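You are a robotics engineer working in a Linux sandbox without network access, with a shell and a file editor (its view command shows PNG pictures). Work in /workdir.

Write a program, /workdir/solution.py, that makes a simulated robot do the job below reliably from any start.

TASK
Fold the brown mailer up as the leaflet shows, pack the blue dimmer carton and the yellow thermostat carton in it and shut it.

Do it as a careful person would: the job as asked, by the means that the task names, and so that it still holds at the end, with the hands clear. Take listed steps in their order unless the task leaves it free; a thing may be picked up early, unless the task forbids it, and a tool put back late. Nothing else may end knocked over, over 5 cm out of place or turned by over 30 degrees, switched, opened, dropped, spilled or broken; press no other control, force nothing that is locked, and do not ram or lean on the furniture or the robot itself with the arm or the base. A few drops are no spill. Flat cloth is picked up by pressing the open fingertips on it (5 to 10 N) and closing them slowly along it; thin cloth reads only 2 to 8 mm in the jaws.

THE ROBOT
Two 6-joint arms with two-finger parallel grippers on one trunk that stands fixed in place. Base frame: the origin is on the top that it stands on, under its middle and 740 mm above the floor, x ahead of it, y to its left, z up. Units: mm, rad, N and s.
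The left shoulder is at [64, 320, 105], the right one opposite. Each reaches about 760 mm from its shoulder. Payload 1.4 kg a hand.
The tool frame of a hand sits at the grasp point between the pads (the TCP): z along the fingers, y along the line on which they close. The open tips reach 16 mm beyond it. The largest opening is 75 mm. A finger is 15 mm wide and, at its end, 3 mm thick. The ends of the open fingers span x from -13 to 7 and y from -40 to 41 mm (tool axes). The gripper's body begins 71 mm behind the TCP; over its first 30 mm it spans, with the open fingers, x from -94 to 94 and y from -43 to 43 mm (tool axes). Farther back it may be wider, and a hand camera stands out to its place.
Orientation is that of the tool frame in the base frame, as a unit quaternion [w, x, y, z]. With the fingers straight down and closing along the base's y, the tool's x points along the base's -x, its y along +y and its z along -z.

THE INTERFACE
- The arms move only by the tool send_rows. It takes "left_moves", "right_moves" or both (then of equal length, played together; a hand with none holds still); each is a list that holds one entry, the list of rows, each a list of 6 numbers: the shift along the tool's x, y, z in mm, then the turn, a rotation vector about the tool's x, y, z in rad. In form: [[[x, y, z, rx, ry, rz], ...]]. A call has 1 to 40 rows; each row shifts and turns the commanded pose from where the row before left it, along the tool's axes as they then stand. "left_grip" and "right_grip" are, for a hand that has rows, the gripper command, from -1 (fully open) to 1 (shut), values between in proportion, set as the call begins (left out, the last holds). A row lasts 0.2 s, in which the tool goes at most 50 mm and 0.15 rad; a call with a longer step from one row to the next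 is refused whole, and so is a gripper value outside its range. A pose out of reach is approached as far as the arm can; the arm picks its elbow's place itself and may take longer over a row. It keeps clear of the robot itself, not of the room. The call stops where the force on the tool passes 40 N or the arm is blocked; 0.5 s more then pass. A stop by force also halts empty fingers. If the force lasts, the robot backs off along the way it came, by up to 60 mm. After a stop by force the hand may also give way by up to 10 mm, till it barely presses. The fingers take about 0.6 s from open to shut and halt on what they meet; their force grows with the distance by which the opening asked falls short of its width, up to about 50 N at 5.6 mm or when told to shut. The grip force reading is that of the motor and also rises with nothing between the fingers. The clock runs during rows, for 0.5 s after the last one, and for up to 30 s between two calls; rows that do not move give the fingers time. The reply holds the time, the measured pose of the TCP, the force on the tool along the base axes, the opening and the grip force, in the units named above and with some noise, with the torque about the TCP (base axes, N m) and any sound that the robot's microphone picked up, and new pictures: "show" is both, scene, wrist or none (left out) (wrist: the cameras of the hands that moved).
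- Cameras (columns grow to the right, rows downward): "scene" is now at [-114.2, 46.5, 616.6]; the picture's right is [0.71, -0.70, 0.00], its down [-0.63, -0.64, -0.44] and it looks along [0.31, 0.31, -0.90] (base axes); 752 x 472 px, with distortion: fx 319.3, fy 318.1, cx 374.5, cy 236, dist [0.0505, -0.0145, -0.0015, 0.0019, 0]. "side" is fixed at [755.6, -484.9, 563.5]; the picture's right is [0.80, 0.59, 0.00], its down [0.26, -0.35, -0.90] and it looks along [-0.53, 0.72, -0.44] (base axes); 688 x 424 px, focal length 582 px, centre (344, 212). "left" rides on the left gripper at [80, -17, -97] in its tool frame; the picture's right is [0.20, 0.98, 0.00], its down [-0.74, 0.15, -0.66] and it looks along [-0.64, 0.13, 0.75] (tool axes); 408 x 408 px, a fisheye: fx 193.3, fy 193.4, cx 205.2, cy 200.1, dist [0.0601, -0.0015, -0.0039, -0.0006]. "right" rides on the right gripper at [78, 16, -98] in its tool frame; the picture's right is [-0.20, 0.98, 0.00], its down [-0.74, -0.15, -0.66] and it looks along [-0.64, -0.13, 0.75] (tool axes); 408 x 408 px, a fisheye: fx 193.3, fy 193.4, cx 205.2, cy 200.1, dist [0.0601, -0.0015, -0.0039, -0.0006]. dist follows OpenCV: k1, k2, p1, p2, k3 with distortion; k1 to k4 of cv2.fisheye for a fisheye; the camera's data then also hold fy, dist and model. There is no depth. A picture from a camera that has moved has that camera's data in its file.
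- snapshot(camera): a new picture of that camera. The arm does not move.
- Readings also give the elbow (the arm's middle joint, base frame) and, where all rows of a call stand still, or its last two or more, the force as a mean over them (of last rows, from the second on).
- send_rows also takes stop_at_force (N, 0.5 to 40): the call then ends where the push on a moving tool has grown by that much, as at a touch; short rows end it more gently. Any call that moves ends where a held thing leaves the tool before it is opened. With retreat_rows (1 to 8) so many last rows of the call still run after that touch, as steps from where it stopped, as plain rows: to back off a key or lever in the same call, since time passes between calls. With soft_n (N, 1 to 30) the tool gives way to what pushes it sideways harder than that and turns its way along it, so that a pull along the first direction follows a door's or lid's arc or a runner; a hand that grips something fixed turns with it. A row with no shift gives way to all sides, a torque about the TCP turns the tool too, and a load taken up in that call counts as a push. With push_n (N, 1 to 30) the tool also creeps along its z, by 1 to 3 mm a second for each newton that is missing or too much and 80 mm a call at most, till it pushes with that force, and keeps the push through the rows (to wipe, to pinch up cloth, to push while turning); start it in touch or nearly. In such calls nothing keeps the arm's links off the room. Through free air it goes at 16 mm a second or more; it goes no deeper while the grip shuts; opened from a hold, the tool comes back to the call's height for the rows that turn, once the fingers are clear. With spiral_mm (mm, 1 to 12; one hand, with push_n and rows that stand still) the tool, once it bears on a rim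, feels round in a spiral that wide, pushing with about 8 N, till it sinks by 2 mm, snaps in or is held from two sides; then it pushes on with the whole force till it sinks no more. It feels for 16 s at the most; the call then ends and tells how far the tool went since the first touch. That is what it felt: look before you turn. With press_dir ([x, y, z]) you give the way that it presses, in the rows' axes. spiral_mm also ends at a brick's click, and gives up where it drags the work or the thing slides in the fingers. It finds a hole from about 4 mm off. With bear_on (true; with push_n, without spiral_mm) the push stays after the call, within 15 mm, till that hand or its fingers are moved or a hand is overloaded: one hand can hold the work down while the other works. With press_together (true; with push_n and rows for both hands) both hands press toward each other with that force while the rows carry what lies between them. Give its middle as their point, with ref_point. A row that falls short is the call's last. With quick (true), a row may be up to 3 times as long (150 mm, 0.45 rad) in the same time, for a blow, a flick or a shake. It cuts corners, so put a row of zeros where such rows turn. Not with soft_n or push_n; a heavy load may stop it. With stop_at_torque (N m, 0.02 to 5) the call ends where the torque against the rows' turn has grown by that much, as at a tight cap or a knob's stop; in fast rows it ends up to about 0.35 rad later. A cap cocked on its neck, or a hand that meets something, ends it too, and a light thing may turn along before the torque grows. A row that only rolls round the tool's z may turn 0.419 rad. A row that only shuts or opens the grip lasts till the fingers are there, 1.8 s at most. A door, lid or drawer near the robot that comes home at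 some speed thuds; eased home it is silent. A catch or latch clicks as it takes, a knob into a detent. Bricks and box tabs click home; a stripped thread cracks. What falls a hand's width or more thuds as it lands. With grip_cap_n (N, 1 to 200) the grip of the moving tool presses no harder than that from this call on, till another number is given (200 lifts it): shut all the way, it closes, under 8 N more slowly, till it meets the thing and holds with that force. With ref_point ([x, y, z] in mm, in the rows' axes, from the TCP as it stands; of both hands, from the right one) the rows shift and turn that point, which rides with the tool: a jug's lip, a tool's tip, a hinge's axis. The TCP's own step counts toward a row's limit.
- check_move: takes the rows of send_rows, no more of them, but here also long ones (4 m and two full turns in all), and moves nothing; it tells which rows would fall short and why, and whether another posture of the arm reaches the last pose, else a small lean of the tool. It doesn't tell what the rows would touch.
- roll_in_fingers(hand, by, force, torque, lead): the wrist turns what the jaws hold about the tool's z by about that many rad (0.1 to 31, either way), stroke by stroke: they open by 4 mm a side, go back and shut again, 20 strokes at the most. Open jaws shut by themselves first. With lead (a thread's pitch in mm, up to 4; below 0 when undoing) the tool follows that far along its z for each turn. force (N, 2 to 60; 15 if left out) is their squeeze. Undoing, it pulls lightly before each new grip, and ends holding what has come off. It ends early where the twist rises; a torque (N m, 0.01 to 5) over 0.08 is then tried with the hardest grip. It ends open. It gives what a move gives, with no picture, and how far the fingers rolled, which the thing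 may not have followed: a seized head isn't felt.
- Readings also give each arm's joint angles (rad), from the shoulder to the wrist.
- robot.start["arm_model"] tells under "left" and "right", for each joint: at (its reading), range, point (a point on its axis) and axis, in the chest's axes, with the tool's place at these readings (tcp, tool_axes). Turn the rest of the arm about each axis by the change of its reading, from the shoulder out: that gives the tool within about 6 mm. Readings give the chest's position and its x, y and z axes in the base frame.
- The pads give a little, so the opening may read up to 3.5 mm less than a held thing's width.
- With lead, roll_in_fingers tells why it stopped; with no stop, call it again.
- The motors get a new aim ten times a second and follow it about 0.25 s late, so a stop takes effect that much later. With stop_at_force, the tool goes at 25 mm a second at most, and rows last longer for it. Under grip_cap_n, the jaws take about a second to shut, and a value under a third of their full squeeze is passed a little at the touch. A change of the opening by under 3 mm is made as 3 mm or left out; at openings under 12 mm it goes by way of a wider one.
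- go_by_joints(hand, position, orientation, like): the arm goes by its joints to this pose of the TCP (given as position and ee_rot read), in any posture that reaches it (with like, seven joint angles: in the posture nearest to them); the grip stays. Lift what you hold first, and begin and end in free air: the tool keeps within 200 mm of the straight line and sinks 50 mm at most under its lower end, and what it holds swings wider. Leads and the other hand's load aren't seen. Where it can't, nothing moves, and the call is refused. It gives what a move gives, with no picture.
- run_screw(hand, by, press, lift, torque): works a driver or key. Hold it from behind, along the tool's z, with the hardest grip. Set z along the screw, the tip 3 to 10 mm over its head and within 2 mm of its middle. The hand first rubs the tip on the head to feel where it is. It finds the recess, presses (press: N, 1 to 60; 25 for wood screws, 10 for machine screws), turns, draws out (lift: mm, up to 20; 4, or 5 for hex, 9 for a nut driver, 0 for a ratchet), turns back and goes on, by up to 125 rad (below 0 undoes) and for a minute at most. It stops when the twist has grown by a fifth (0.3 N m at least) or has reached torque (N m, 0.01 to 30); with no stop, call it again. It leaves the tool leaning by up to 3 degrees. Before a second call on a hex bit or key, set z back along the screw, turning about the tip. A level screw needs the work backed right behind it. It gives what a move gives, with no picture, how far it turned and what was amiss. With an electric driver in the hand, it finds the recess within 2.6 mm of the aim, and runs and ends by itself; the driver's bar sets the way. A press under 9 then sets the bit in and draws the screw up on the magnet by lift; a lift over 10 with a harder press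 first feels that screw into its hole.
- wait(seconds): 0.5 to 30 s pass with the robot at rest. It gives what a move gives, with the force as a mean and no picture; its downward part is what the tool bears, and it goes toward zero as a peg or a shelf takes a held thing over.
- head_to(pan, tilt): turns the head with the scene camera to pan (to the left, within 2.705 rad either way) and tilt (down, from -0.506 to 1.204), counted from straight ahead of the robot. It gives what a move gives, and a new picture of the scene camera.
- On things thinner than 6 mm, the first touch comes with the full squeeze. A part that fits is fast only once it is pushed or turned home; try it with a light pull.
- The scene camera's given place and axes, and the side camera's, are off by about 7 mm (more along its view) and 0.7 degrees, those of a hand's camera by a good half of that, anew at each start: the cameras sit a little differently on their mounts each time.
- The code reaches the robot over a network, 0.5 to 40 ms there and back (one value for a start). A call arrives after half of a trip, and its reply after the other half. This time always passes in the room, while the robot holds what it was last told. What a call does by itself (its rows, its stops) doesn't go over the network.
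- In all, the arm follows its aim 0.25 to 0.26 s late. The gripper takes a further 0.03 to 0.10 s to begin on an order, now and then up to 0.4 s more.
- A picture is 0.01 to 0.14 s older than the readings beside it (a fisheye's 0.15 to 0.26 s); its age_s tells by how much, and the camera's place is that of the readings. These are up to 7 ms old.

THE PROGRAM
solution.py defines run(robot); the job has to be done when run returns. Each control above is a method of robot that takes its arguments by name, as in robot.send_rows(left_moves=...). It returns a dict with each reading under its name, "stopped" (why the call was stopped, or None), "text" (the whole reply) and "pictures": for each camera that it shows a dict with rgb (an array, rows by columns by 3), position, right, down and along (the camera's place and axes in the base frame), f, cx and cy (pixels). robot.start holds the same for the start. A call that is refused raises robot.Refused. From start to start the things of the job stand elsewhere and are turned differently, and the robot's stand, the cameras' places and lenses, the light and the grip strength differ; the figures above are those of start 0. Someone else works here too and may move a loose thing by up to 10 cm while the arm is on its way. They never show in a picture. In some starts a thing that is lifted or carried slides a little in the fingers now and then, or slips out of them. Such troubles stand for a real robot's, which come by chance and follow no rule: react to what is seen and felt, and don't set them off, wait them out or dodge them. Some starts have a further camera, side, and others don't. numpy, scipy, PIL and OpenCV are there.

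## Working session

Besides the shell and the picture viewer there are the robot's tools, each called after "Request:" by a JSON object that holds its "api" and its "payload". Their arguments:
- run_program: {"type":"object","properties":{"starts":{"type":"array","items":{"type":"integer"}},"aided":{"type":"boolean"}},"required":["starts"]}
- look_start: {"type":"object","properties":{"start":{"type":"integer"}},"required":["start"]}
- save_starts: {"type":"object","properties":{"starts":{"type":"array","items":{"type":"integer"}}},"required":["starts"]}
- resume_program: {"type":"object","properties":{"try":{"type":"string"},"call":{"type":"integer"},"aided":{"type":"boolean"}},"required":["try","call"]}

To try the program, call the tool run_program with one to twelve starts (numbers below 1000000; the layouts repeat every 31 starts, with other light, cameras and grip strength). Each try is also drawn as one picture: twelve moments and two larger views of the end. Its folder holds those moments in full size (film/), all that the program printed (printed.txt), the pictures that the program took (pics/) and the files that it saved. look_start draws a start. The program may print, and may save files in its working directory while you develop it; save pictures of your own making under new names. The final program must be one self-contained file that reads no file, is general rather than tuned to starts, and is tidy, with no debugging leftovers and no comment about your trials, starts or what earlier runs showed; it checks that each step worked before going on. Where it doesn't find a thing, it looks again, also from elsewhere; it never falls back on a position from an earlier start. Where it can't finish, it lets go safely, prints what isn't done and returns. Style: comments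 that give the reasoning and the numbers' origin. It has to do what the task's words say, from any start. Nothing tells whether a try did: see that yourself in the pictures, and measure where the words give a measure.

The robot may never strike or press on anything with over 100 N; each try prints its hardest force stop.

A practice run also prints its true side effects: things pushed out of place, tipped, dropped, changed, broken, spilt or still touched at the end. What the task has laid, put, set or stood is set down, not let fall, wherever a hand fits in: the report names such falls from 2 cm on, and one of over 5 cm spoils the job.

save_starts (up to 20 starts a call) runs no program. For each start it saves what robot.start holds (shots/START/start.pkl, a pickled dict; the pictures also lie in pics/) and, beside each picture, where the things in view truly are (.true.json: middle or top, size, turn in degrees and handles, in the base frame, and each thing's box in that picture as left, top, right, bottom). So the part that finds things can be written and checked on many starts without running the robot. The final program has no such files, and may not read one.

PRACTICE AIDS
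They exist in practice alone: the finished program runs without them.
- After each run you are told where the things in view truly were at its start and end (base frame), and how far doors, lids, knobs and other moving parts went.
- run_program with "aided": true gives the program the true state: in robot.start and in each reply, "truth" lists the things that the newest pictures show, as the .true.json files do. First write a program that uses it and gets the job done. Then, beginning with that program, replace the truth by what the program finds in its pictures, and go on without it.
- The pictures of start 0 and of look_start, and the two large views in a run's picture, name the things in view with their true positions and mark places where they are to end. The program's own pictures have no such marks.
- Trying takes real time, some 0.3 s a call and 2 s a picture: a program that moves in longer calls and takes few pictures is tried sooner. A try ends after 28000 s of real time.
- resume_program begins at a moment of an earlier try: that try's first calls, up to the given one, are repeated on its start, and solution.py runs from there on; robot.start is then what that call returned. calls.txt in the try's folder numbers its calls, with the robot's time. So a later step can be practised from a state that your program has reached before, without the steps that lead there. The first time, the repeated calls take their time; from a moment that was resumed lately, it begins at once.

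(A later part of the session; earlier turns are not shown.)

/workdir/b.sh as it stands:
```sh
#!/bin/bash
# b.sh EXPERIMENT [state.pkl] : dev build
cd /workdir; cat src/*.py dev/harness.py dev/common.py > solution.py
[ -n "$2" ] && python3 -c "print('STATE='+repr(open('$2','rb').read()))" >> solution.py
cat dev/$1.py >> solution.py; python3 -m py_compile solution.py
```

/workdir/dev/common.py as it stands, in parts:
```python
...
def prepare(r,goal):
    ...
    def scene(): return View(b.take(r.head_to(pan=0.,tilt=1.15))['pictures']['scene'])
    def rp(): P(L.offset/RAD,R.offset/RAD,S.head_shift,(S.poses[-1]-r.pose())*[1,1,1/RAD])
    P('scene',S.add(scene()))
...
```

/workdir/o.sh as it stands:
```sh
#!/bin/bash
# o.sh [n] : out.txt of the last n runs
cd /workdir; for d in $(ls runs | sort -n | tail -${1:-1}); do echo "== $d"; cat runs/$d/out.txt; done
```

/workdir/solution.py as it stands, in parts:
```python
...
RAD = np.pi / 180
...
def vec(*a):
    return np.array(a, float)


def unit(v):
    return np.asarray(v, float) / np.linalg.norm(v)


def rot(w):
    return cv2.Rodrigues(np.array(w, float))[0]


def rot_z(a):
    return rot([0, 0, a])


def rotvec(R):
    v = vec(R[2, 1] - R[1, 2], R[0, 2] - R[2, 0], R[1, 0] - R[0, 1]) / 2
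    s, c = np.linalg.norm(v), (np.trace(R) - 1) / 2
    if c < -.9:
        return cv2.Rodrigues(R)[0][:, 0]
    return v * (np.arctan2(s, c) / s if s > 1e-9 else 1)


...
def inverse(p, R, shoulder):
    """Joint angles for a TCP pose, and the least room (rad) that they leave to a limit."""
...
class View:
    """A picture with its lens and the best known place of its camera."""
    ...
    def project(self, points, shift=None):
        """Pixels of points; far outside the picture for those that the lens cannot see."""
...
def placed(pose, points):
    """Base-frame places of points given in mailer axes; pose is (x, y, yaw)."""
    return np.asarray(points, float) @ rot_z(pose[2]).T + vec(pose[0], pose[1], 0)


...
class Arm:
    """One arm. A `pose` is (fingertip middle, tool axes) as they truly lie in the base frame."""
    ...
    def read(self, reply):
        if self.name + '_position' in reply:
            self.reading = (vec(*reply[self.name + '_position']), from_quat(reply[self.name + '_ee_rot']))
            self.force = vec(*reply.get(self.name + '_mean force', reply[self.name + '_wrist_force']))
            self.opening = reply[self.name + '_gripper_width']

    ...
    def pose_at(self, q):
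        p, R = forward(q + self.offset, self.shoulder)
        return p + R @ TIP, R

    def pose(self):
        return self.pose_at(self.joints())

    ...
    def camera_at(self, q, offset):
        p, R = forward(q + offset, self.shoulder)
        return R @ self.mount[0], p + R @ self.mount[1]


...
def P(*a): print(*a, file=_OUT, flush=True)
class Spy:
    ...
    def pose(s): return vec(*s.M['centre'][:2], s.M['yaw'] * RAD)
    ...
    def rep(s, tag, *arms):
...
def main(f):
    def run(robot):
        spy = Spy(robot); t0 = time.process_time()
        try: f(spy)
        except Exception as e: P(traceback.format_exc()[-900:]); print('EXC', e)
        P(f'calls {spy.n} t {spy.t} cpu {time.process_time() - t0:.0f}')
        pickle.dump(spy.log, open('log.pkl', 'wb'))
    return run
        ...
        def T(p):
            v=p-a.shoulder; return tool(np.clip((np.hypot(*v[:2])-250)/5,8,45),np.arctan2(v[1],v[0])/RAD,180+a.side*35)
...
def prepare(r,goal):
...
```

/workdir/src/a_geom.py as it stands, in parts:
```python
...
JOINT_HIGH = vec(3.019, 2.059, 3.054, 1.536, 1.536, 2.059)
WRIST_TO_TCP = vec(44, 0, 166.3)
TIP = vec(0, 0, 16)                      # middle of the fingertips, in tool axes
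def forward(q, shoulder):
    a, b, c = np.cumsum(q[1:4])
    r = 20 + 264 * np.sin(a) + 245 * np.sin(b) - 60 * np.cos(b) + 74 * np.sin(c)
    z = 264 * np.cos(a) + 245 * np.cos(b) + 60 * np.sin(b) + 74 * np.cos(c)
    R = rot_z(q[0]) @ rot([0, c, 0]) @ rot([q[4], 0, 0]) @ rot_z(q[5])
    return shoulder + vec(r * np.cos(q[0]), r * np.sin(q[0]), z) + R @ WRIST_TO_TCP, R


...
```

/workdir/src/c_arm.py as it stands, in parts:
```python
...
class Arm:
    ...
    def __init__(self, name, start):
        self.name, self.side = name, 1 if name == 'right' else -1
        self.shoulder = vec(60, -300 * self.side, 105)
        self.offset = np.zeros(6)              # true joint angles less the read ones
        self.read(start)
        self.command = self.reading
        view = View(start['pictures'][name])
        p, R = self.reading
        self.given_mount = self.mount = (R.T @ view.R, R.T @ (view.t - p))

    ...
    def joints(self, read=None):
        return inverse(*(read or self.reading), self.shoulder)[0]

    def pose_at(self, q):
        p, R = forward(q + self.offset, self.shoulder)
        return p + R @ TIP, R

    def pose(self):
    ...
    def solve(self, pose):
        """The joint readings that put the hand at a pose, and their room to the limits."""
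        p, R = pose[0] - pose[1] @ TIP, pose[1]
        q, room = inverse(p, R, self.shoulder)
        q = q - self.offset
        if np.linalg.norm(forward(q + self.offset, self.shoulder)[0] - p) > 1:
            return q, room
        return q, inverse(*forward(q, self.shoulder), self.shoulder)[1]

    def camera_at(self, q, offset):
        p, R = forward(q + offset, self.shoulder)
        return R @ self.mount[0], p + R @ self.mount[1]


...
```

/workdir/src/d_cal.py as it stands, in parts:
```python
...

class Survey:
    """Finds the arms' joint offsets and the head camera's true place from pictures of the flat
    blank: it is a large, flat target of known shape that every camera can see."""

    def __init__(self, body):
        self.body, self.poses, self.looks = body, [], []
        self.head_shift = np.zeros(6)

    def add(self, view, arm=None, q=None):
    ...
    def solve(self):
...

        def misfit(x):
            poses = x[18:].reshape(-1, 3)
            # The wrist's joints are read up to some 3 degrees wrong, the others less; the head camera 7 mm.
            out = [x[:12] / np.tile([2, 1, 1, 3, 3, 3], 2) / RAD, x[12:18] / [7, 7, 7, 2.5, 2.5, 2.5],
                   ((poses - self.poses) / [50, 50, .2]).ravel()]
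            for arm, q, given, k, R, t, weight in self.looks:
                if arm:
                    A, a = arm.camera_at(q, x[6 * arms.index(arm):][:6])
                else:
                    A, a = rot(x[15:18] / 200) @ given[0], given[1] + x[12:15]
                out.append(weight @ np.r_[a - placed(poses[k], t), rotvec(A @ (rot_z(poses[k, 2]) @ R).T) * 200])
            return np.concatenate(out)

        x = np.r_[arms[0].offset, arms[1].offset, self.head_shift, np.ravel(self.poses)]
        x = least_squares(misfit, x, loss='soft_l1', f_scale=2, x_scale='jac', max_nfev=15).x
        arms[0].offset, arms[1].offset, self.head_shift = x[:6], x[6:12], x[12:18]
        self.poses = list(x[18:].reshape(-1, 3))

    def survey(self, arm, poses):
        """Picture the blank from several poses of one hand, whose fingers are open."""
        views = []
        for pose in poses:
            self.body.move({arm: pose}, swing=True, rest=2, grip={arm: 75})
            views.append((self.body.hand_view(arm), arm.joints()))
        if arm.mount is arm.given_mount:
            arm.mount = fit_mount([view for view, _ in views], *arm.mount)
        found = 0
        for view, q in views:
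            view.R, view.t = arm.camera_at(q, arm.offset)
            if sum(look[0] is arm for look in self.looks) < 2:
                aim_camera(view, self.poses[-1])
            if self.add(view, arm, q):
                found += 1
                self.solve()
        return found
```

Request:
{"api": "run_program", "payload": {"starts": [8], "aided": true}}

```text
start 8: the program ran to its end; ended at 154 s after 80 calls; force stops 0; side effects: none; picture: runs/016_start8/film.png
truly, at the start (base frame, mm): brown mailer middle [219.0, 135.0, 2.0], turned 94.0 degrees; blue dimmer carton middle [252.0, 468.0, 19.0], turned 48.0 degrees; brown mailer inside top [215.0, 135.0, 3.0], turned 94.0 degrees; yellow thermostat carton middle [185.0, 528.0, 17.0], turned 48.0 degrees; order board middle [220.0, 497.0, 4.0], turned 48.0 degrees; brown mailer left inner wall middle [233.0, -59.0, 2.0], turned to 0.0 degrees (shut 90.0, open 0.0); brown mailer left wall top middle [230.0, -25.0, 2.0], turned to 0.0 degrees (shut 90.0, open 0.0); brown mailer left front ear middle [316.0, 25.0, 2.0], turned to -0.0 degrees (shut 90.0, open 0.0); brown mailer left outer wall middle [228.0, 10.0, 2.0], turned to -0.0 degrees (shut 90.0, open 0.0); brown mailer right inner wall middle [205.0, 328.0, 2.0], turned to 0.0 degrees (shut 90.0, open 0.0); brown mailer right wall top middle [207.0, 294.0, 2.0], turned to 0.0 degrees (shut 90.0, open 0.0); brown mailer left back ear middle [138.0, 12.0, 2.0], turned to 0.0 degrees (shut 90.0, open 0.0); brown mailer right back ear middle [122.0, 244.0, 2.0], turned to 0.0 degrees (shut 90.0, open 0.0); brown mailer right outer wall middle [210.0, 259.0, 2.0], turned to -0.0 degrees (shut 90.0, open 0.0)
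truly, at the end (base frame, mm): brown mailer middle [232.0, -2.0, 2.0], turned -94.0 degrees; blue dimmer carton middle [252.0, 468.0, 19.0], turned 48.0 degrees; brown mailer inside top [236.0, -2.0, 3.0], turned -94.0 degrees; yellow thermostat carton middle [185.0, 528.0, 17.0], turned 48.0 degrees; order board middle [220.0, 497.0, 4.0], turned 48.0 degrees; brown mailer left inner wall middle [247.0, 191.0, 2.0], turned to 0.1 degrees (shut 90.0, open 0.0); brown mailer right inner wall middle [218.0, -196.0, 2.0], turned to 0.0 degrees (shut 90.0, open 0.0); brown mailer left wall top middle [244.0, 157.0, 2.0], turned to 0.2 degrees (shut 90.0, open 0.0); brown mailer right wall top middle [220.0, -162.0, 2.0], turned to 0.1 degrees (shut 90.0, open 0.0); brown mailer left outer wall middle [242.0, 122.0, 2.0], turned to 0.0 degrees (shut 90.0, open 0.0); brown mailer left front ear middle [152.0, 120.0, 2.0], turned to 0.4 degrees (shut 90.0, open 0.0); brown mailer right outer wall middle [223.0, -127.0, 2.0], turned to -0.0 degrees (shut 90.0, open 0.0); brown mailer right back ear middle [313.0, -125.0, 2.0], turned to 0.0 degrees (shut 90.0, open 0.0); brown mailer right front ear middle [135.0, -111.0, 2.0], turned to 0.1 degrees (shut 90.0, open 0.0); brown mailer left back ear middle [330.0, 107.0, 2.0], turned to 0.5 degrees (shut 90.0, open 0.0); brown mailer right lid wing middle [404.0, -121.0, 2.0], turned to 0.4 degrees (shut 90.0, open 0.0)
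truly, parts that move: brown mailer left inner wall turns from 90 (shut) to 0 (open) degrees: 0 at the start, 0 to 0.1 on the way, 0.1 at the end; brown mailer left wall top turns from 90 (shut) to 0 (open) degrees: 0 at the start, 0 to 0.2 on the way, 0.2 at the end; brown mailer left front ear turns from 90 (shut) to 0 (open) degrees: -0 at the start, -0 to 0.4 on the way, 0.4 at the end; brown mailer left outer wall turns from 90 (shut) to 0 (open) degrees: -0 at the start, -0 to 0.1 on the way, 0 at the end; brown mailer right inner wall turns from 90 (shut) to 0 (open) degrees: 0 at the start, 0 to 0 on the way, 0 at the end; brown mailer right wall top turns from 90 (shut) to 0 (open) degrees: 0 at the start, 0 to 0.1 on the way, 0.1 at the end; brown mailer left back ear turns from 90 (shut) to 0 (open) degrees: 0 at the start, 0 to 0.5 on the way, 0.5 at the end; brown mailer right back ear turns from 90 (shut) to 0 (open) degrees: 0 at the start, -0.1 to 0.5 on the way, 0 at the end
```

```bash
cd /workdir && ./o.sh && python3 dev/sheet.py L film 0 11 250 1600
```

```text
== 016_start8
scene True
left 3
[ 0.2 -0.1  0.2 -6.1 -0.6 -1. ] [-0. -0.  0. -0. -0.  0.] [26.1 -4.3 -0.1  0.5 -0.1 -3.4] [26.1  2.2  0. ]
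right 3
[-2.5 -0.1  0.2 -6.1 -0.7 -1.2] [-3.   0.4  0.3  0.5 -0.8 -4.5] [ 12.6   0.4   0.    0.6   0.  -11.9] [18.1 -6.3 -2.4]
  !! call 18 : right hand out of reach, approached as far as the arm can: row 2 (row 2: the arm would meet the robot's body; short by 8.0 mm and 0.0 rad)
  !! call 19 : right hand out of reach, approached as far as the arm can: row 1 (row 1: the arm would meet the robot's body; short by 3.0 mm and 0.0 rad)
  !! call 20 : left hand out of reach, approached as far as the arm can: row 7 (row 7: the arm would meet the robot's body; short by 6.0 mm and 0.0 rad)
20 drag: l [ 77.3 -32.4   1.4] e[0. 0. 0.] F[ 1.4 -3.3  9. ] w0 r [-127.8   72.7    2.9] e[0. 0. 0.] F[2.2 3.  2.4] w0 | M[231.0, 130.0] 102.0 t0 
25 drag: l [63.4 19.3  2.2] e[ 14.6 -11.9   9.2] F[ 0.6 -6.6 12.8] w0 r [-189.9   88.9    0. ] e[-8.1 15.2  7. ] F[2.1 1.8 2.1] w0 | M[249.0, 56.0] 149.0 t0 
30 drag: l [ 51.5 -25.6   3.1] e[-9.4 14.5 10.1] F[-4.2 -2.5  8.7] w0 r [-78.2 158.3   2.3] e[15.8 23.   9.3] F[ 6.1  1.1 10.6] w0 | M[248.0, 38.0] -171.0 t0 
35 drag: l [ -8.9 -53.    3. ] e[ 7.4 18.9 10. ] F[-3.5  1.7 10.7] w0 r [ 61.4 159.8   2.1] e[35.7  0.7  9.1] F[ 6.  -5.  10.9] w0 | M[231.0, 24.0] -119.0 t0 
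40 drag: l [-92.5  -7.2   2.1] e[ 6.9 22.5  9.1] F[-3.   4.8 10.1] w0 r [127.   83.7   0.9] e[ 30.3 -12.3   7.9] F[ 1.5 -3.5  7.7] w0 | M[233.0, 0.0] -98.0 t0 
45 drag: l [-108.5   16.7    1.8] e[11.5 22.1  8.8] F[-1.2  5.   9.2] w0 r [132.2  51.5   0.7] e[ 32.6 -14.1   7.7] F[ 3.  -5.4  7.8] w0 | M[233.0, -1.0] -96.0 t0 
50 drag: l [-112.3   20.     1.8] e[ 9.6 20.7  8.8] F[-2.2  4.8 10.4] w0 r [132.4  49.    0.4] e[ 32.1 -12.5   7.4] F[ 2.8 -3.5  8.2] w0 | M[233.0, -2.0] -95.0 t0 
scene True
left 5
[-2.4  0.   0.2 -6.1 -0.8 -1. ] [-3.1  0.5  0.3  0.5 -0.8 -4.5] [ 13.7   1.2   1.1   0.4   0.2 -12.4] [13.9 -6.9 -3. ]
right 6
[-2.8  0.1  0.1 -6.2 -0.9 -1.2] [-3.1  0.1  0.7  0.5 -0.8 -4.3] [ 12.1   1.2   1.1   0.3   0.2 -13.2] [11.9 -8.8 -3.2]
STATE 80
calls 80 t 153.9 cpu 3
12
```

View /workdir/tmp/s.png

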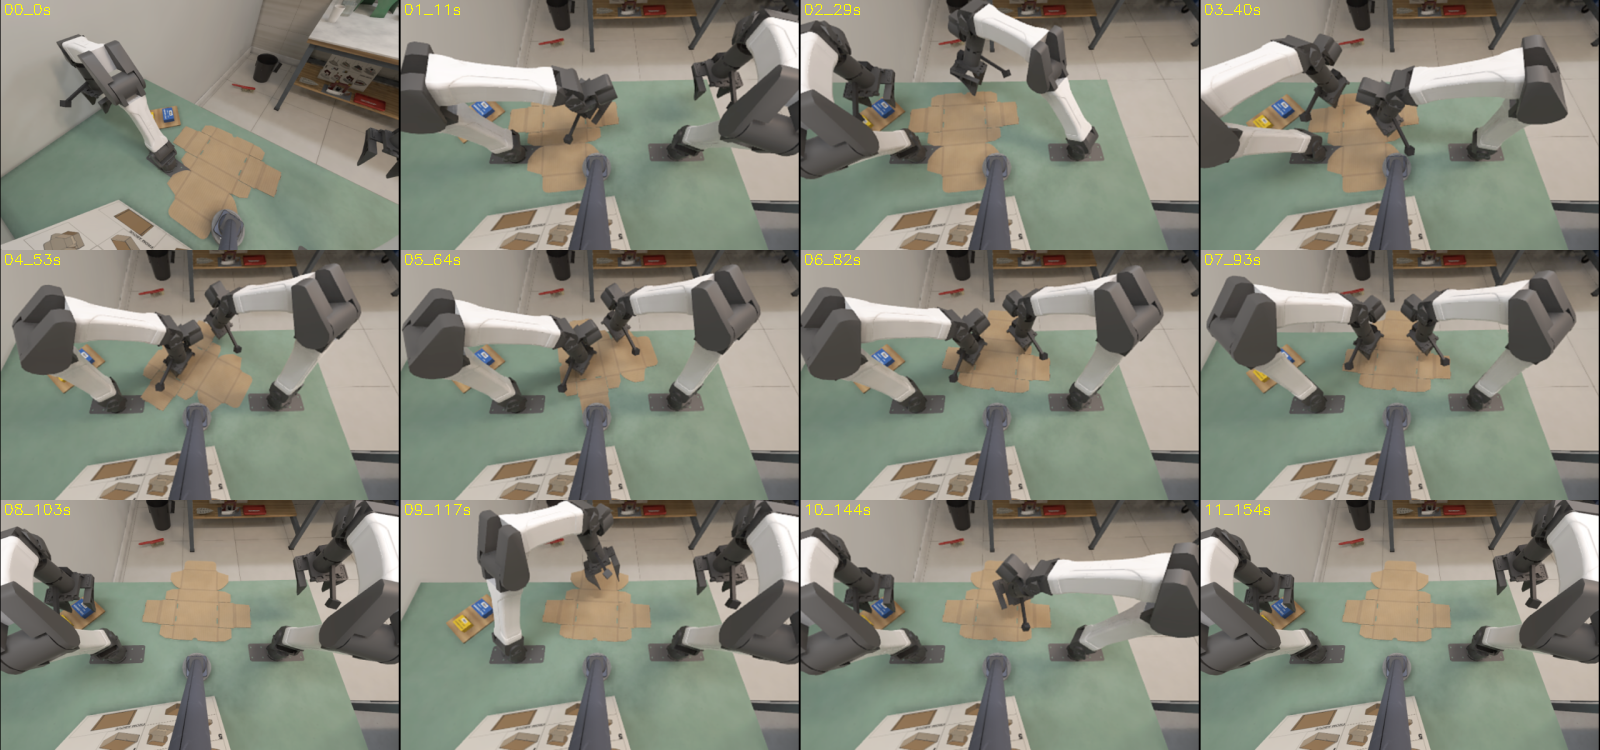

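```bash
cd /workdir && cat > tmp/rep.py <<'E'
# replay a run's log into the current solution.py: rep.py RUN
import sys,pickle,glob,os
sys.path.insert(0,'/workdir'); d=glob.glob('/workdir/runs/%s*'%sys.argv[1])[0]; os.chdir('/workdir/tmp')
import solution as S
class Replay:
    class Refused(Exception): pass
    def __init__(s): s.L=pickle.load(open(d+'/log.pkl','rb')); s.start=s.L[0]['reply']; s.k=0
    def __getattr__(s,n):
        def f(**k):
            s.k+=1; e=s.L[s.k]
            if e['name']!=n: raise RuntimeError(f'replay diverges at {s.k}: {n} vs {e["name"]}')
            return e['reply']
        return f
S.run(Replay())
print(open('out.txt').read()[-int(os.environ.get('N',3000)):])
E
cat > dev/x3b.py <<'E'
def ex(r):
    b,S=prepare(r,vec(230,0,-90*RAD))
    tr=[vec(219,135,94*RAD),r.pose()]
    for arm,q,given,k,R,t,w in S.looks:
        if arm: A,a=arm.camera_at(q,arm.offset)
        else: A,a=rot(S.head_shift[3:]/200)@given[0],given[1]+S.head_shift[:3]
        e=np.r_[a-placed(S.poses[k],t),rotvec(A@(rot_z(S.poses[k][2])@R).T)*200]
        P(arm.name if arm else 'head',k,e,w@e)
run=main(ex)
E
./b.sh x3b; N=1500 python3 tmp/rep.py 016
```

```text
[-2.8  0.1  0.1 -6.2 -0.9 -1.2] [-3.1  0.1  0.7  0.5 -0.8 -4.3] [ 12.1   1.2   1.1   0.3   0.2 -13.2] [11.9 -8.8 -3.2]
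head 0 [-0.2  0.4  0.7 -0.3  0.  -0.1] [-0.8 -0.5  0.7 -0.5  0.1 -0.2]
left 0 [-0.1  1.4 -1.8 -0.1 -0.  -0.5] [-0.   1.  -1.4 -0.1 -0.  -0.4]
left 0 [ 1.3  0.3  2.  -1.4  0.8 -0.6] [ 0.8 -0.5  1.1 -1.   0.5 -0.4]
left 0 [-0.2  0.3 -0.1  2.4  1.1 -0.2] [-0.2  0.3 -0.2  1.9  0.9 -0.1]
right 0 [ 0.8  1.2  0.9 -1.2  1.7  0. ] [ 0.2  0.8  0.5 -1.   1.2  0. ]
right 0 [-0.7 -0.5  0.8  0.9 -0.7 -0.3] [-0.5 -0.4  0.6  0.7 -0.5 -0.3]
right 0 [ 1.8  0.   0.1 -0.1 -0.4 -0.5] [ 1.5  0.   0.1 -0.1 -0.3 -0.4]
head 1 [-2.1  1.9 -2.9 -0.3 -0.9 -0.1] [ 0.8  0.9 -1.5 -0.3 -1.  -0.1]
left 1 [ 0.9 -0.5  0.2  0.3  1.8  0.2] [ 0.3 -0.2  0.1  0.2  1.3  0.1]
left 1 [-0.5  0.1  2.  -1.8 -0.2 -0.2] [-0.5 -0.   1.6 -1.5 -0.2 -0.2]
left 1 [ 0.9  0.7 -0.6  0.8  1.  -1. ] [ 0.7  0.6 -0.5  0.6  0.8 -0.8]
left 1 [ 1.1  0.2 -0.1 -0.7  1.5 -0.6] [ 0.3  0.1 -0.2 -0.6  0.9 -0.5]
left 1 [-0.8 -0.8 -0.2 -0.1 -0.3  0.6] [-0.6 -0.7 -0.1 -0.1 -0.2  0.5]
right 1 [ 1.   0.3 -0.1 -0.7  1.7  0.3] [ 0.5  0.2 -0.2 -0.6  1.2  0.3]
right 1 [-2.   1.   0.1  0.5 -1.2  0. ] [-1.3  0.7  0.2  0.4 -0.8  0. ]
right 1 [ 1.6 -0.3 -2.  -0.2 -0.1 -0.7] [ 1.2 -0.2 -1.6 -0.2 -0.1 -0.5]
right 1 [ 1.7 -1.4  0.8  0.7  3.2  0.9] [ 0.2 -1.   0.4  0.5  1.9  0.7]
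right 1 [-1.   0.3  0.3 -0.4 -0.2 -0.8] [-0.7  0.2  0.3 -0.3 -0.1 -0.6]
right 1 [-1.9 -1.3 -0.7  0.3 -1.7  1.3] [-1.2 -0.8 -0.5  0.1 -1.2  1.1]
calls 79 t 152.9 cpu 2
```

```bash
cd /workdir && cat > dev/x3b.py <<'E'
def ex(r):
    b,S=prepare(r,vec(230,0,-90*RAD))
    tr=[vec(219,135,94*RAD),r.pose()]
    for arm in b.arms:
      for mode in (0,1):
        def f(x,raw=False):
            out=[]
            for a_,q,given,k,R,t,w in S.looks:
                if a_ is arm:
                    A,a=arm.camera_at(q,x[:6]*RAD); e=np.r_[a+x[6:9]*mode-placed(tr[k],t),rotvec(A@(rot_z(tr[k][2])@R).T)*200]; out.append(e if raw else w@e)
            return np.array(out) if raw else np.r_[np.concatenate(out),x/30]
        o=least_squares(f,np.zeros(9)); P(arm.name,mode,o.cost,o.x,f(o.x,True).std(0),f(o.x,True).mean(0))
    P(r.start['arm_model']['left']['point'][0],r.start['arm_model']['right']['point'][0],r.start['chest position'],r.start['chest axes'])
    for e in r.log[:30:6]:
        for a in b.arms:
            x=e['reply']
            if a.name+'_joint angles' in x:
                q=np.array(x[a.name+'_joint angles'])[[0,1,3,4,5,6]]-[0,0,0,0,np.pi/2,0]; q*=[-1,1,1,1,-1,-1] if a.side<0 else 1
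                P(forward(q,a.shoulder)[0]-x[a.name+'_position'])
run=main(ex)
E
./b.sh x3b; N=1100 python3 tmp/rep.py 016
```

```text
2] w0 | M[233.0, -2.0] -95.0 t0 
scene True
left 5
[-2.4  0.   0.2 -6.1 -0.8 -1. ] [-3.1  0.5  0.3  0.5 -0.8 -4.5] [ 13.7   1.2   1.1   0.4   0.2 -12.4] [13.9 -6.9 -3. ]
right 6
[-2.8  0.1  0.1 -6.2 -0.9 -1.2] [-3.1  0.1  0.7  0.5 -0.8 -4.3] [ 12.1   1.2   1.1   0.3   0.2 -13.2] [11.9 -8.8 -3.2]
left 0 230.7582699445165 [-3.  -3.3  4.2 -6.6 -1.4 -4.3  0.   0.   0. ] [2.1 5.5 4.8 3.9 2.2 1. ] [ 4.  -0.3  0.4 -0.2  2.8 -1.4]
left 1 15.270550283799658 [  0.3   0.2   0.4  -6.5  -0.8  -1.1 -28.3  -1.9   1.6] [1.3 0.6 1.2 1.2 0.8 0.8] [ 0.2  0.   0.1 -0.1  0.6 -0.4]
right 0 19.612236287157703 [-0.6  0.5  0.2  0.6 -0.8 -4.8  0.   0.   0. ] [1.5 1.4 1.  0.7 1.4 0.9] [-0.2 -0.2 -0.  -0.   0.  -0.1]
right 1 14.48364098355521 [-0.1 -0.3  0.1  1.4 -0.8 -4.4  4.6  0.6 -4.9] [1.1 1.  1.  0.7 1.5 0.9] [ 0.2 -0.  -0.  -0.   0.2  0. ]
[60.0, 300.0, -40.9] [60.0, -300.0, -40.9] [-0.2, 0.1, 105.1] [[1.0, 0.0, 0.0], [0.0, 1.0, 0.0], [0.0, 0.0, 1.0]]
[-0.   0.4 -0.2]
[ 0.3 -0.1  0.1]
[-0.1  0.  -0.4]
[ 0.2 -0.2 -0.4]
[-0.   0.4 -0.1]
[ 0.5 -0.5 -0.2]
[ 0.2 -0.2 -0.1]
[0.4 0.2 0.4]
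calls 79 t 152.9 cpu 3
```

```bash
cd /workdir && cat > tmp/cal3.py <<'E'
import sys,pickle,os;sys.path.insert(0,'/workdir');sys.path.insert(0,'/workdir/dev');os.chdir('/workdir/tmp')
from solution import *
np.set_printoptions(precision=2,suppress=True,linewidth=200)
for run_,h,a,D,m in pickle.load(open('cal.pkl','rb')):
    def res(x,mode,raw=False):
        out=[];Rw=[]
        for d in D:
            dq=x[:6]+x[6:12]*d['tau']*(mode&1>0)+x[12:18]*np.clip(d['d']/RAD,-1,1)*(mode&2>0)+x[18:24]*np.tanh(d['tau']/.1)*(mode&4>0)
            Rc,t=a.camera_at(d['q'],dq*RAD);Z=rot_z(x[26]/200);c=vec(m[0],m[1],0);Rc=Z@Rc@rot(x[27:30]*RAD);t=Z@(t-c)+c+vec(x[24],x[25],x[33])+Rc@x[30:33]
            e=np.r_[t-d['t'],rotvec(Rc@d['R'].T)*200];W=np.linalg.cholesky(np.linalg.inv(np.linalg.inv(d['info'])*.5+np.eye(6)*.3)).T
            out.append(W@e);tip=a.pose_at(d['q'])[0];Rw.append(np.r_[e[:3]+np.cross(e[3:]/200,tip-t),e[3:]/200/RAD])
        if raw:return np.array(Rw)
        return np.r_[np.concatenate(out),x[:6]/3,x[6:12]/.5,x[12:24]/1,x[24:27]/[30,30,1],x[27:30]/.3,x[30:33]/.7,x[33]/30]
    print(run_[4:],h,len(D))
    for mode in(0,7):
        o=least_squares(res,np.zeros(34),args=(mode,),loss='soft_l1',f_scale=3);x=o.x
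        print('  ',mode,round(o.cost),'mad',1.48*np.median(abs(res(x,mode,True)),0),*(['off',x[:6],'shift',x[[24,25,33]],'cam',x[27:33]] if mode==0 else []),*(['flex',x[7:11]] if mode&1 else []),*(['dir',x[12:18]] if mode&2 else []),*(['gsign',x[21:23]] if mode&4 else []))
        if mode==0:
            q=inverse(a.shoulder+vec(340,0,10),np.diag([-1.,1,-1]),a.shoulder)[0]
            print('     tcp error at ref',forward(q+x[:6]*RAD,a.shoulder)[0]-forward(q,a.shoulder)[0]+x[[24,25,33]])
E
python3 tmp/cal3.py
```

```text
start8 left 20
   0 117 mad [0.86 1.05 1.3  0.45 0.42 0.24] off [ 0.2   0.54 -0.57 -5.53 -0.27 -1.22] shift [-26.04  -0.81  -1.61] cam [-0.5   0.13  0.54 -0.65 -0.37 -1.25]
     tcp error at ref [-0.29  0.32 -5.64]
   7 81 mad [1.07 0.7  1.17 0.31 0.38 0.28] flex [ 0.12  0.37 -0.14 -0.13] dir [-0.11 -0.05 -0.06 -0.04 -0.01 -0.09] gsign [0.1  0.16]
start8 right 20
   0 86 mad [0.82 1.21 0.9  0.35 0.22 0.15] off [-0.54 -0.12  0.24  1.36 -0.63 -4.46] shift [ 2.74  2.25 -4.39] cam [-0.14  0.35  0.14  0.14 -0.78 -0.67]
     tcp error at ref [-3.81 -2.46 -3.49]
   7 34 mad [0.34 0.36 0.5  0.21 0.14 0.08] flex [ 0.06  0.18  0.34 -0.29] dir [-0.15 -0.01  0.   -0.02  0.04 -0.09] gsign [0.13 0.25]
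start3 left 20
   0 133 mad [1.08 0.89 1.7  0.32 0.25 0.26] off [-0.02  0.59 -0.22 -3.57 -1.91  2.48] shift [-21.67  -1.68  -1.66] cam [ 0.08 -0.07  0.55 -1.    0.45 -1.15]
     tcp error at ref [-5.62  5.64 -6.39]
   7 80 mad [0.37 0.58 0.84 0.19 0.12 0.19] flex [ 0.15  0.48 -0.03 -0.22] dir [-0.1   0.05  0.04  0.02 -0.03 -0.02] gsign [0.05 0.19]
start3 right 20
   0 155 mad [1.11 1.14 0.92 0.46 0.54 0.32] off [ 0.21  0.21 -0.1   3.25  1.63 -1.22] shift [11.56  4.34 -5.  ] cam [-0.28  0.16 -0.16  0.47  0.03 -2.41]
     tcp error at ref [-1.54 -0.13 -2.8 ]
   7 113 mad [0.47 1.27 1.17 0.42 0.4  0.2 ] flex [ 0.06  0.38 -0.06 -0.15] dir [-0.13  0.02  0.04 -0.04  0.01 -0.09] gsign [ 0.28 -0.12]
```

```bash
cd /workdir && python3 - <<'E'
s=open('src/c_arm.py').read()
s=s.replace("""        self.offset = np.zeros(6)              # true joint angles less the read ones
""","""        self.offset = np.zeros(9)              # true less read: six joint angles, the shoulder's place
""")
s=s.replace("""        p, R = forward(q + self.offset, self.shoulder)
        return p + R @ TIP, R
""","""        p, R = self.true_tcp(q, self.offset)
        return p + R @ TIP, R
""")
s=s.replace("""    def pose_at(self, q):""","""    def true_tcp(self, q, offset):
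        return forward(q + offset[:6], self.shoulder + offset[6:])

    def pose_at(self, q):""")
s=s.replace("""        q, room = inverse(p, R, self.shoulder)
        q = q - self.offset
        if np.linalg.norm(forward(q + self.offset, self.shoulder)[0] - p) > 1:
""","""        q, room = inverse(p, R, self.shoulder + self.offset[6:])
        q = q - self.offset[:6]
        if np.linalg.norm(self.true_tcp(q, self.offset)[0] - p) > 1:
""")
s=s.replace("""        p, R = forward(q + offset, self.shoulder)
        return R @ self.mount[0]""","""        p, R = self.true_tcp(q, offset)
        return R @ self.mount[0]""")
open('src/c_arm.py','w').write(s)
s=open('src/d_cal.py').read()
a=s.index("        def misfit(x):");b=s.index("    def survey(self")
s=s[:a]+'''        def misfit(x):
            offsets, head, poses = x[:18].reshape(2, 9), x[18:24], x[24:].reshape(-1, 3)
            out = [head / [7, 7, 7, 2.5, 2.5, 2.5], ((poses - self.poses) / [50, 50, .2]).ravel()]
            for arm, offset in zip(arms, offsets):
                # The hand lies 2 to 6 degrees off its reading, yet straight ahead only some millimetres.
                drift = arm.true_tcp(AHEAD, offset)[0] - forward(AHEAD, arm.shoulder)[0]
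                out += [offset[:6] / RAD / [.6, .6, .6, 3.5, 3.5, 3.5], drift / 5]
            for arm, q, given, k, R, t, weight in self.looks:
                if arm:
                    A, a = arm.camera_at(q, offsets[arms.index(arm)])
                else:
                    A, a = rot(head[3:] / 200) @ given[0], given[1] + head[:3]
                miss = weight @ np.r_[a - placed(poses[k], t), rotvec(A @ (rot_z(poses[k, 2]) @ R).T) * 200]
                out.append(miss / (1 + miss @ miss / 25) ** .25)      # a wrong match counts for less
            return np.concatenate(out)

        x = np.r_[arms[0].offset, arms[1].offset, self.head_shift, np.ravel(self.poses)]
        x = least_squares(misfit, x, x_scale='jac', max_nfev=15).x
        arms[0].offset, arms[1].offset, self.head_shift = x[:9], x[9:18], x[18:24]
        self.poses = list(x[24:].reshape(-1, 3))

'''+s[b:]
s=s.replace("class Survey:","AHEAD = vec(0, .46, 1.28, 1.40, 0, 0)     # joint angles: the hand points down, 340 mm ahead\n\n\nclass Survey:")
open('src/d_cal.py','w').write(s)
s=open('dev/common.py').read()
s=s.replace("P(L.offset/RAD,R.offset/RAD,","P(L.offset/([RAD]*6+[1]*3),R.offset/([RAD]*6+[1]*3),")
open('dev/common.py','w').write(s)
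E
./b.sh x3; N=5000 python3 tmp/rep.py 016 | grep -v drag | cut -c1-200
```

```text
scene True
left 3
[  0.2  -0.1  -0.1  -5.9  -0.6  -1.1 -25.8   0.2  -1. ] [ 0. -0.  0.  0. -0. -0.  0. -0.  0.] [ 1.6 -5.   0.3  0.5  0.2 -3. ] [0.6 2.4 0.2]
right 3
[  0.3  -0.1  -0.1  -5.8  -0.7  -1.1 -25.7  -0.2  -1. ] [-0.1 -0.2 -0.1  1.5 -0.8 -4.3  5.7  2.  -6.1] [ 1.9 -5.6  0.3  0.5  0.1 -2.7] [0.8 2.2 0.2]
  !! call 18 : right hand out of reach, approached as far as the arm can: row 2 (row 2: the arm would meet the robot's body; short by 8.0 mm and 0.0 rad)
  !! call 19 : right hand out of reach, approached as far as the arm can: row 1 (row 1: the arm would meet the robot's body; short by 3.0 mm and 0.0 rad)
  !! call 20 : left hand out of reach, approached as far as the arm can: row 7 (row 7: the arm would meet the robot's body; short by 6.0 mm and 0.0 rad)
scene True
left 5
[  0.3   0.1   0.1  -6.   -0.8  -1.  -26.2  -0.7  -0.5] [-0.1 -0.2 -0.1  1.6 -0.8 -4.3  5.6  1.6 -6.2] [ 2.5 -5.6  1.3  0.3  0.3 -3. ] [ 2.4  1.4 -0.3]
right 6
[  0.3   0.1   0.   -6.   -0.8  -1.  -26.4  -0.6  -0.5] [-0.1 -0.2  0.1  1.4 -0.8 -4.3  5.9  1.7 -4.7] [ 2.3 -5.5  1.3  0.2  0.3 -2.9] [ 1.9  1.3 -0.3]
STATE 80
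calls 80 t 153.9 cpu 4
```

```bash
cd /workdir && cat > dev/coll.py <<'E'
# rough collision model of the hand and arm (dev only): spheres (x,y,z,r) in tool axes
import numpy as np
def hand_spheres(w):
    S=[]
    for z in np.arange(14,-72,-5.):
        t=np.interp(z,[-60,-48,-12,16],[26,21.6,6.6,2]); x0=np.interp(z,[-71,-55,-45,-24,0,6,16],[-80,-70,-55,-35,-18,-13,-4]); r=t/2
        for x in np.linspace(x0+r,6-r,max(2,int((6-x0)/max(5,r*1.3)))):
            for s in(1,-1): S.append((x,s*(w/2+r),z,r))
    nf=len(S)
    for x in np.arange(-80,-5,18.):
        for y in(-30,-10,10,30): S.append((x,y,-85,14))
    for z in np.arange(-110,-170,-15.): S.append((-44,0,z,31))
    for u in np.linspace(0,1,9): S.append((-15+95*u,0,-135+22*u,10))
    for y in(-16,0,16): S.append((80,y,-108,16))
    return np.array(S),nf
E
cat > tmp/g2.py <<'E'
import sys,pickle,os;sys.path.insert(0,'/workdir');sys.path.insert(0,'/workdir/dev');os.chdir('/workdir/tmp')
from solution import *
from coll import *
ims=[]
for s in (27,13,2):
    d=pickle.load(open(f'../shots/{s}/start.pkl','rb'))
    if 'side' not in d['pictures']: continue
    p=dict(d['pictures']['side']);p['dist']=[0]*5;v=View(p)
    for h in('right',):
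        a=Arm(h,d);p0,R=a.reading;S,_=hand_spheres(75);u0=v.project(p0+R@vec(-20,0,-110));k=3.2*np.linalg.norm(p0-v.t)/600
        M=np.array([[k,0,260-k*u0[0]],[0,k,330-k*u0[1]]]);im=cv2.warpAffine((255*(v.rgb[...,::-1]/255)**.6).astype(np.uint8),M,(520,660),flags=cv2.INTER_CUBIC);im2=im.copy()
        for x in S:
            X=p0+R@x[:3];u=v.project(X)*k+M[:,2];cv2.circle(im2,tuple(u.round().astype(int)),int(x[3]*582/np.dot(X-v.t,v.R[:,2])*k),(0,0,255),1)
        ims.append(np.vstack([im,im2]));print(s,R.T@unit(v.t-p0))
cv2.imwrite('s.png',cv2.resize(np.hstack(ims),None,fx=.75,fy=.75,interpolation=cv2.INTER_AREA))
E
python3 tmp/g2.py
```

```text
27 [-0.1 -0.9 -0.5]
13 [ 0.  -0.9 -0.4]
2 [ 0.4  0.9 -0.2]
```

View /workdir/tmp/s.png

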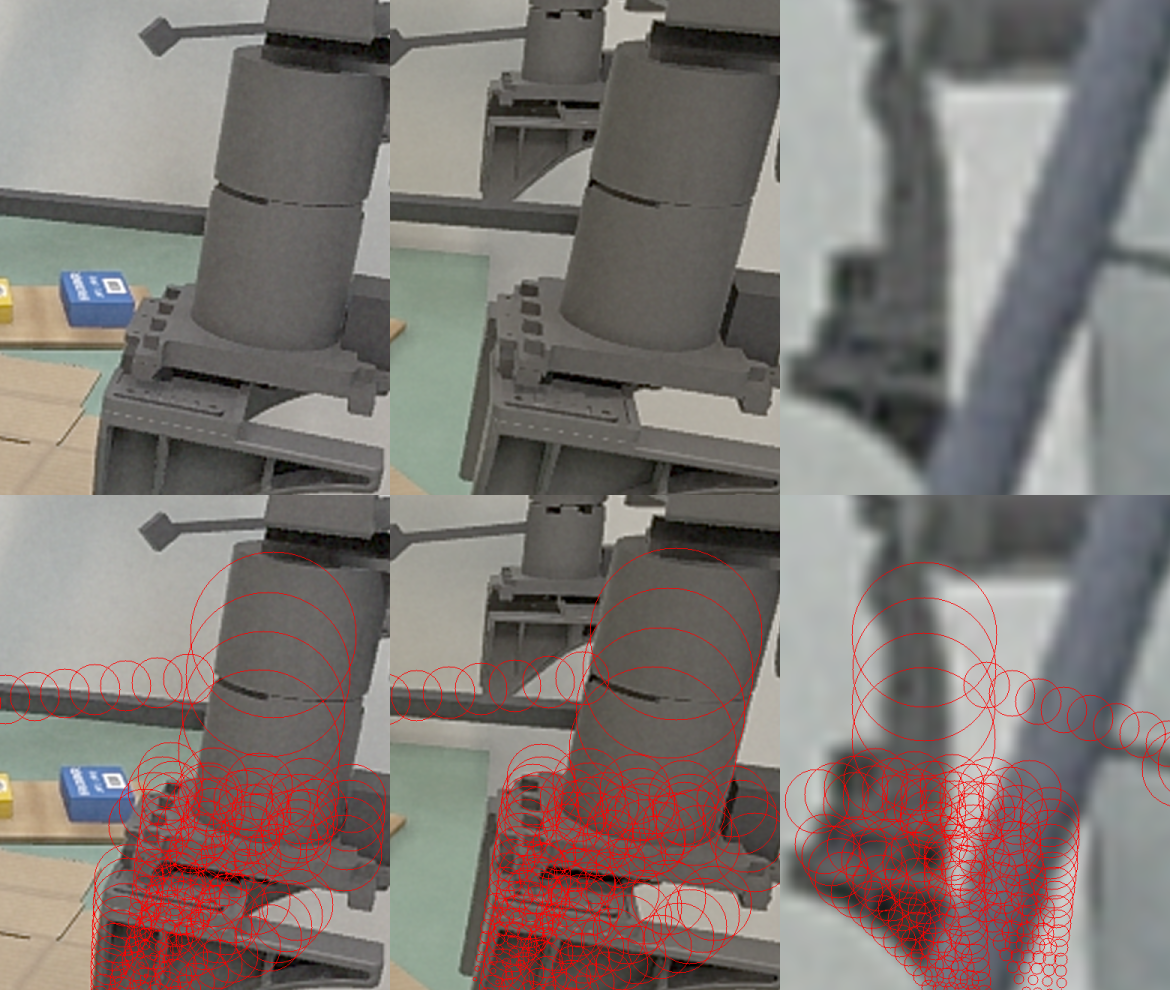

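```bash
cd /workdir && cat > src/b2_model.py <<'E'

# ------------------------------------------------------------------ the hinged mailer

def mirrored(half):
    return half + [(-x, y) for x, y in half[::-1]]


def panel_table():
    """name: (parent, a point of the crease, direction away from it, outline), all on the flat blank.
    Side panels are named with + or - for their side."""
    ear = [(90, 63), (145, 64.5), (145, 103.5), (119.5, 117.3), (90, 119.5)]
    table = {'floor': (None, (0, 0), (0, 1), mirrored([(93.3, -59), (93.3, 59)])),
             'front': ('floor', (0, -59), (0, -1), mirrored([(90, -121.3), (90, -59)])),
             'back': ('floor', (0, 59), (0, 1), mirrored([(90, 59), (90, 122)])),
             'lid': ('back', (0, 122), (0, 1), mirrored([(82.2, 122), (82.2, 236.2)])),
             'tuck': ('lid', (0, 236.2), (0, 1), mirrored([(77, 236.2), (77, 270), (74, 281), (66, 289), (55, 291.5)]))}
    for s, side in ((1, '+'), (-1, '-')):
        for name, parent, x, outline in (
                ('front ear', 'front', 90, [(x, -y) for x, y in ear]), ('back ear', 'back', 90, ear),
                ('outer', 'floor', 93.3, [(93.3, -60), (156.3, -60), (156.3, 60), (93.3, 60)]),
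                ('top', 'outer' + side, 156.3, [(156.3, -58), (163.1, -56), (163.1, 56), (156.3, 58)]),
                ('inner', 'top' + side, 163.1, [(163.1, -56), (223, -53), (223, 53), (163.1, 56)]),
                ('wing', 'lid', 82.2, [(82.2, 124), (100, 129), (116, 143.5), (128, 160), (135.5, 173), (135.5, 208),
                                       (82.2, 227.3)])):
            table[name + side] = (parent, (s * x, 0), (s, 0), [(s * x, y) for x, y in outline])
    return table


PANELS = panel_table()
MID = 1.5                                # the creases lie in the middle of the card


def panel_frames(angles):
    """For each panel the turn and shift that take its flat points to mailer axes; angles in degrees."""
    frames = {None: (np.eye(3), np.zeros(3))}
    for name, (parent, point, away, _) in PANELS.items():
        (R, t), point = frames[parent], vec(*point, MID)
        fold = rot(vec(away[1], -away[0], 0) * angles.get(name, 0) * RAD)
        frames[name] = (R @ fold, t + R @ (point - fold @ point))
    return frames


def on_panel(angles, name, x, y, z=MID):
    R, t = panel_frames(angles)[name]
    return R @ vec(x, y, z) + t


def springback(angle):
    """Where a crease comes to rest after it was folded this far: it gives for 15 degrees, then keeps 60 %."""
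    return .6 * max(angle - 15, 0)


def crease_torque(angle, length):
    """N mm that hold a crease of this length at an angle beyond any that it had before."""
    return .035 * length * (angle - springback(angle))

E
python3 - <<'E'
s=open('/workdir/src/c_arm.py').read()
s=s.replace('''    def camera_at(self''','''    def loaded(self, pose, force):
        """The pose to command so that the fingertips, at `pose`, press with `force` (N). The joints are
        springs; across the fingers the hand gives 5 mm for each newton, far too much to leave out."""
        q = self.solve(pose)[0]
        tip = self.pose_at(q)[0]
        torque = np.array([(self.pose_at(q + e)[0] - tip) @ force for e in np.eye(6) * 1e-4]) / 1e-4
        return self.pose_at(q + torque / JOINT_STIFFNESS)

    def camera_at(self''')
open('/workdir/src/c_arm.py','w').write(s)
s=open('/workdir/src/a_geom.py').read()
s=s.replace("WRIST_TO_TCP =","JOINT_STIFFNESS = vec(80, 80, 80, 10, 10, 10) * 1e3      # N mm per rad, from sag under known pushes\nWRIST_TO_TCP =")
open('/workdir/src/a_geom.py','w').write(s)
E
cat > tmp/kfit.py <<'E'
import sys,pickle,os;sys.path.insert(0,'/workdir');os.chdir('/workdir/tmp')
from solution import *
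np.set_printoptions(precision=2,suppress=True,linewidth=200)
X=[];Y=[]
for run_ in('015_start8','015_start3','016_start8'):
    L=pickle.load(open(f'../runs/{run_}/log.pkl','rb'))
    for h in('left','right'):
        a=Arm(h,L[0]['reply'])
        for e in L[1:]:
            r=e['reply']
            if e['name']=='send_rows' and not r['stopped'] and 'out of reach' not in r['text']:
                a.read(r);q=a.joints();qc=a.joints(e['cmd'][h][0]);p,R=a.reading;F=vec(*r[h+'_wrist_force']);M=vec(*r[h+'_moment'])*1e3
                if np.linalg.norm(F)<6:continue
                tau=[((forward(q+d,a.shoulder)[0]-forward(q,a.shoulder)[0])@F+rotvec(forward(q+d,a.shoulder)[1]@forward(q,a.shoulder)[1].T)@M)/1e-4 for d in np.eye(6)*1e-4]
                X.append(q-qc);Y.append(tau)
X=np.array(X);Y=np.array(Y)/1e3
print(len(X),(X*Y).sum(0)/(X*X).sum(0),[round(np.corrcoef(X[:,j],Y[:,j])[0,1],2) for j in range(6)])
E
./b.sh x3; python3 tmp/kfit.py
```

```text
48 [ 56.47  87.7  103.71   8.16   1.56   6.06] [np.float64(0.69), np.float64(0.44), np.float64(0.48), np.float64(0.56), np.float64(0.5), np.float64(0.62)]
```

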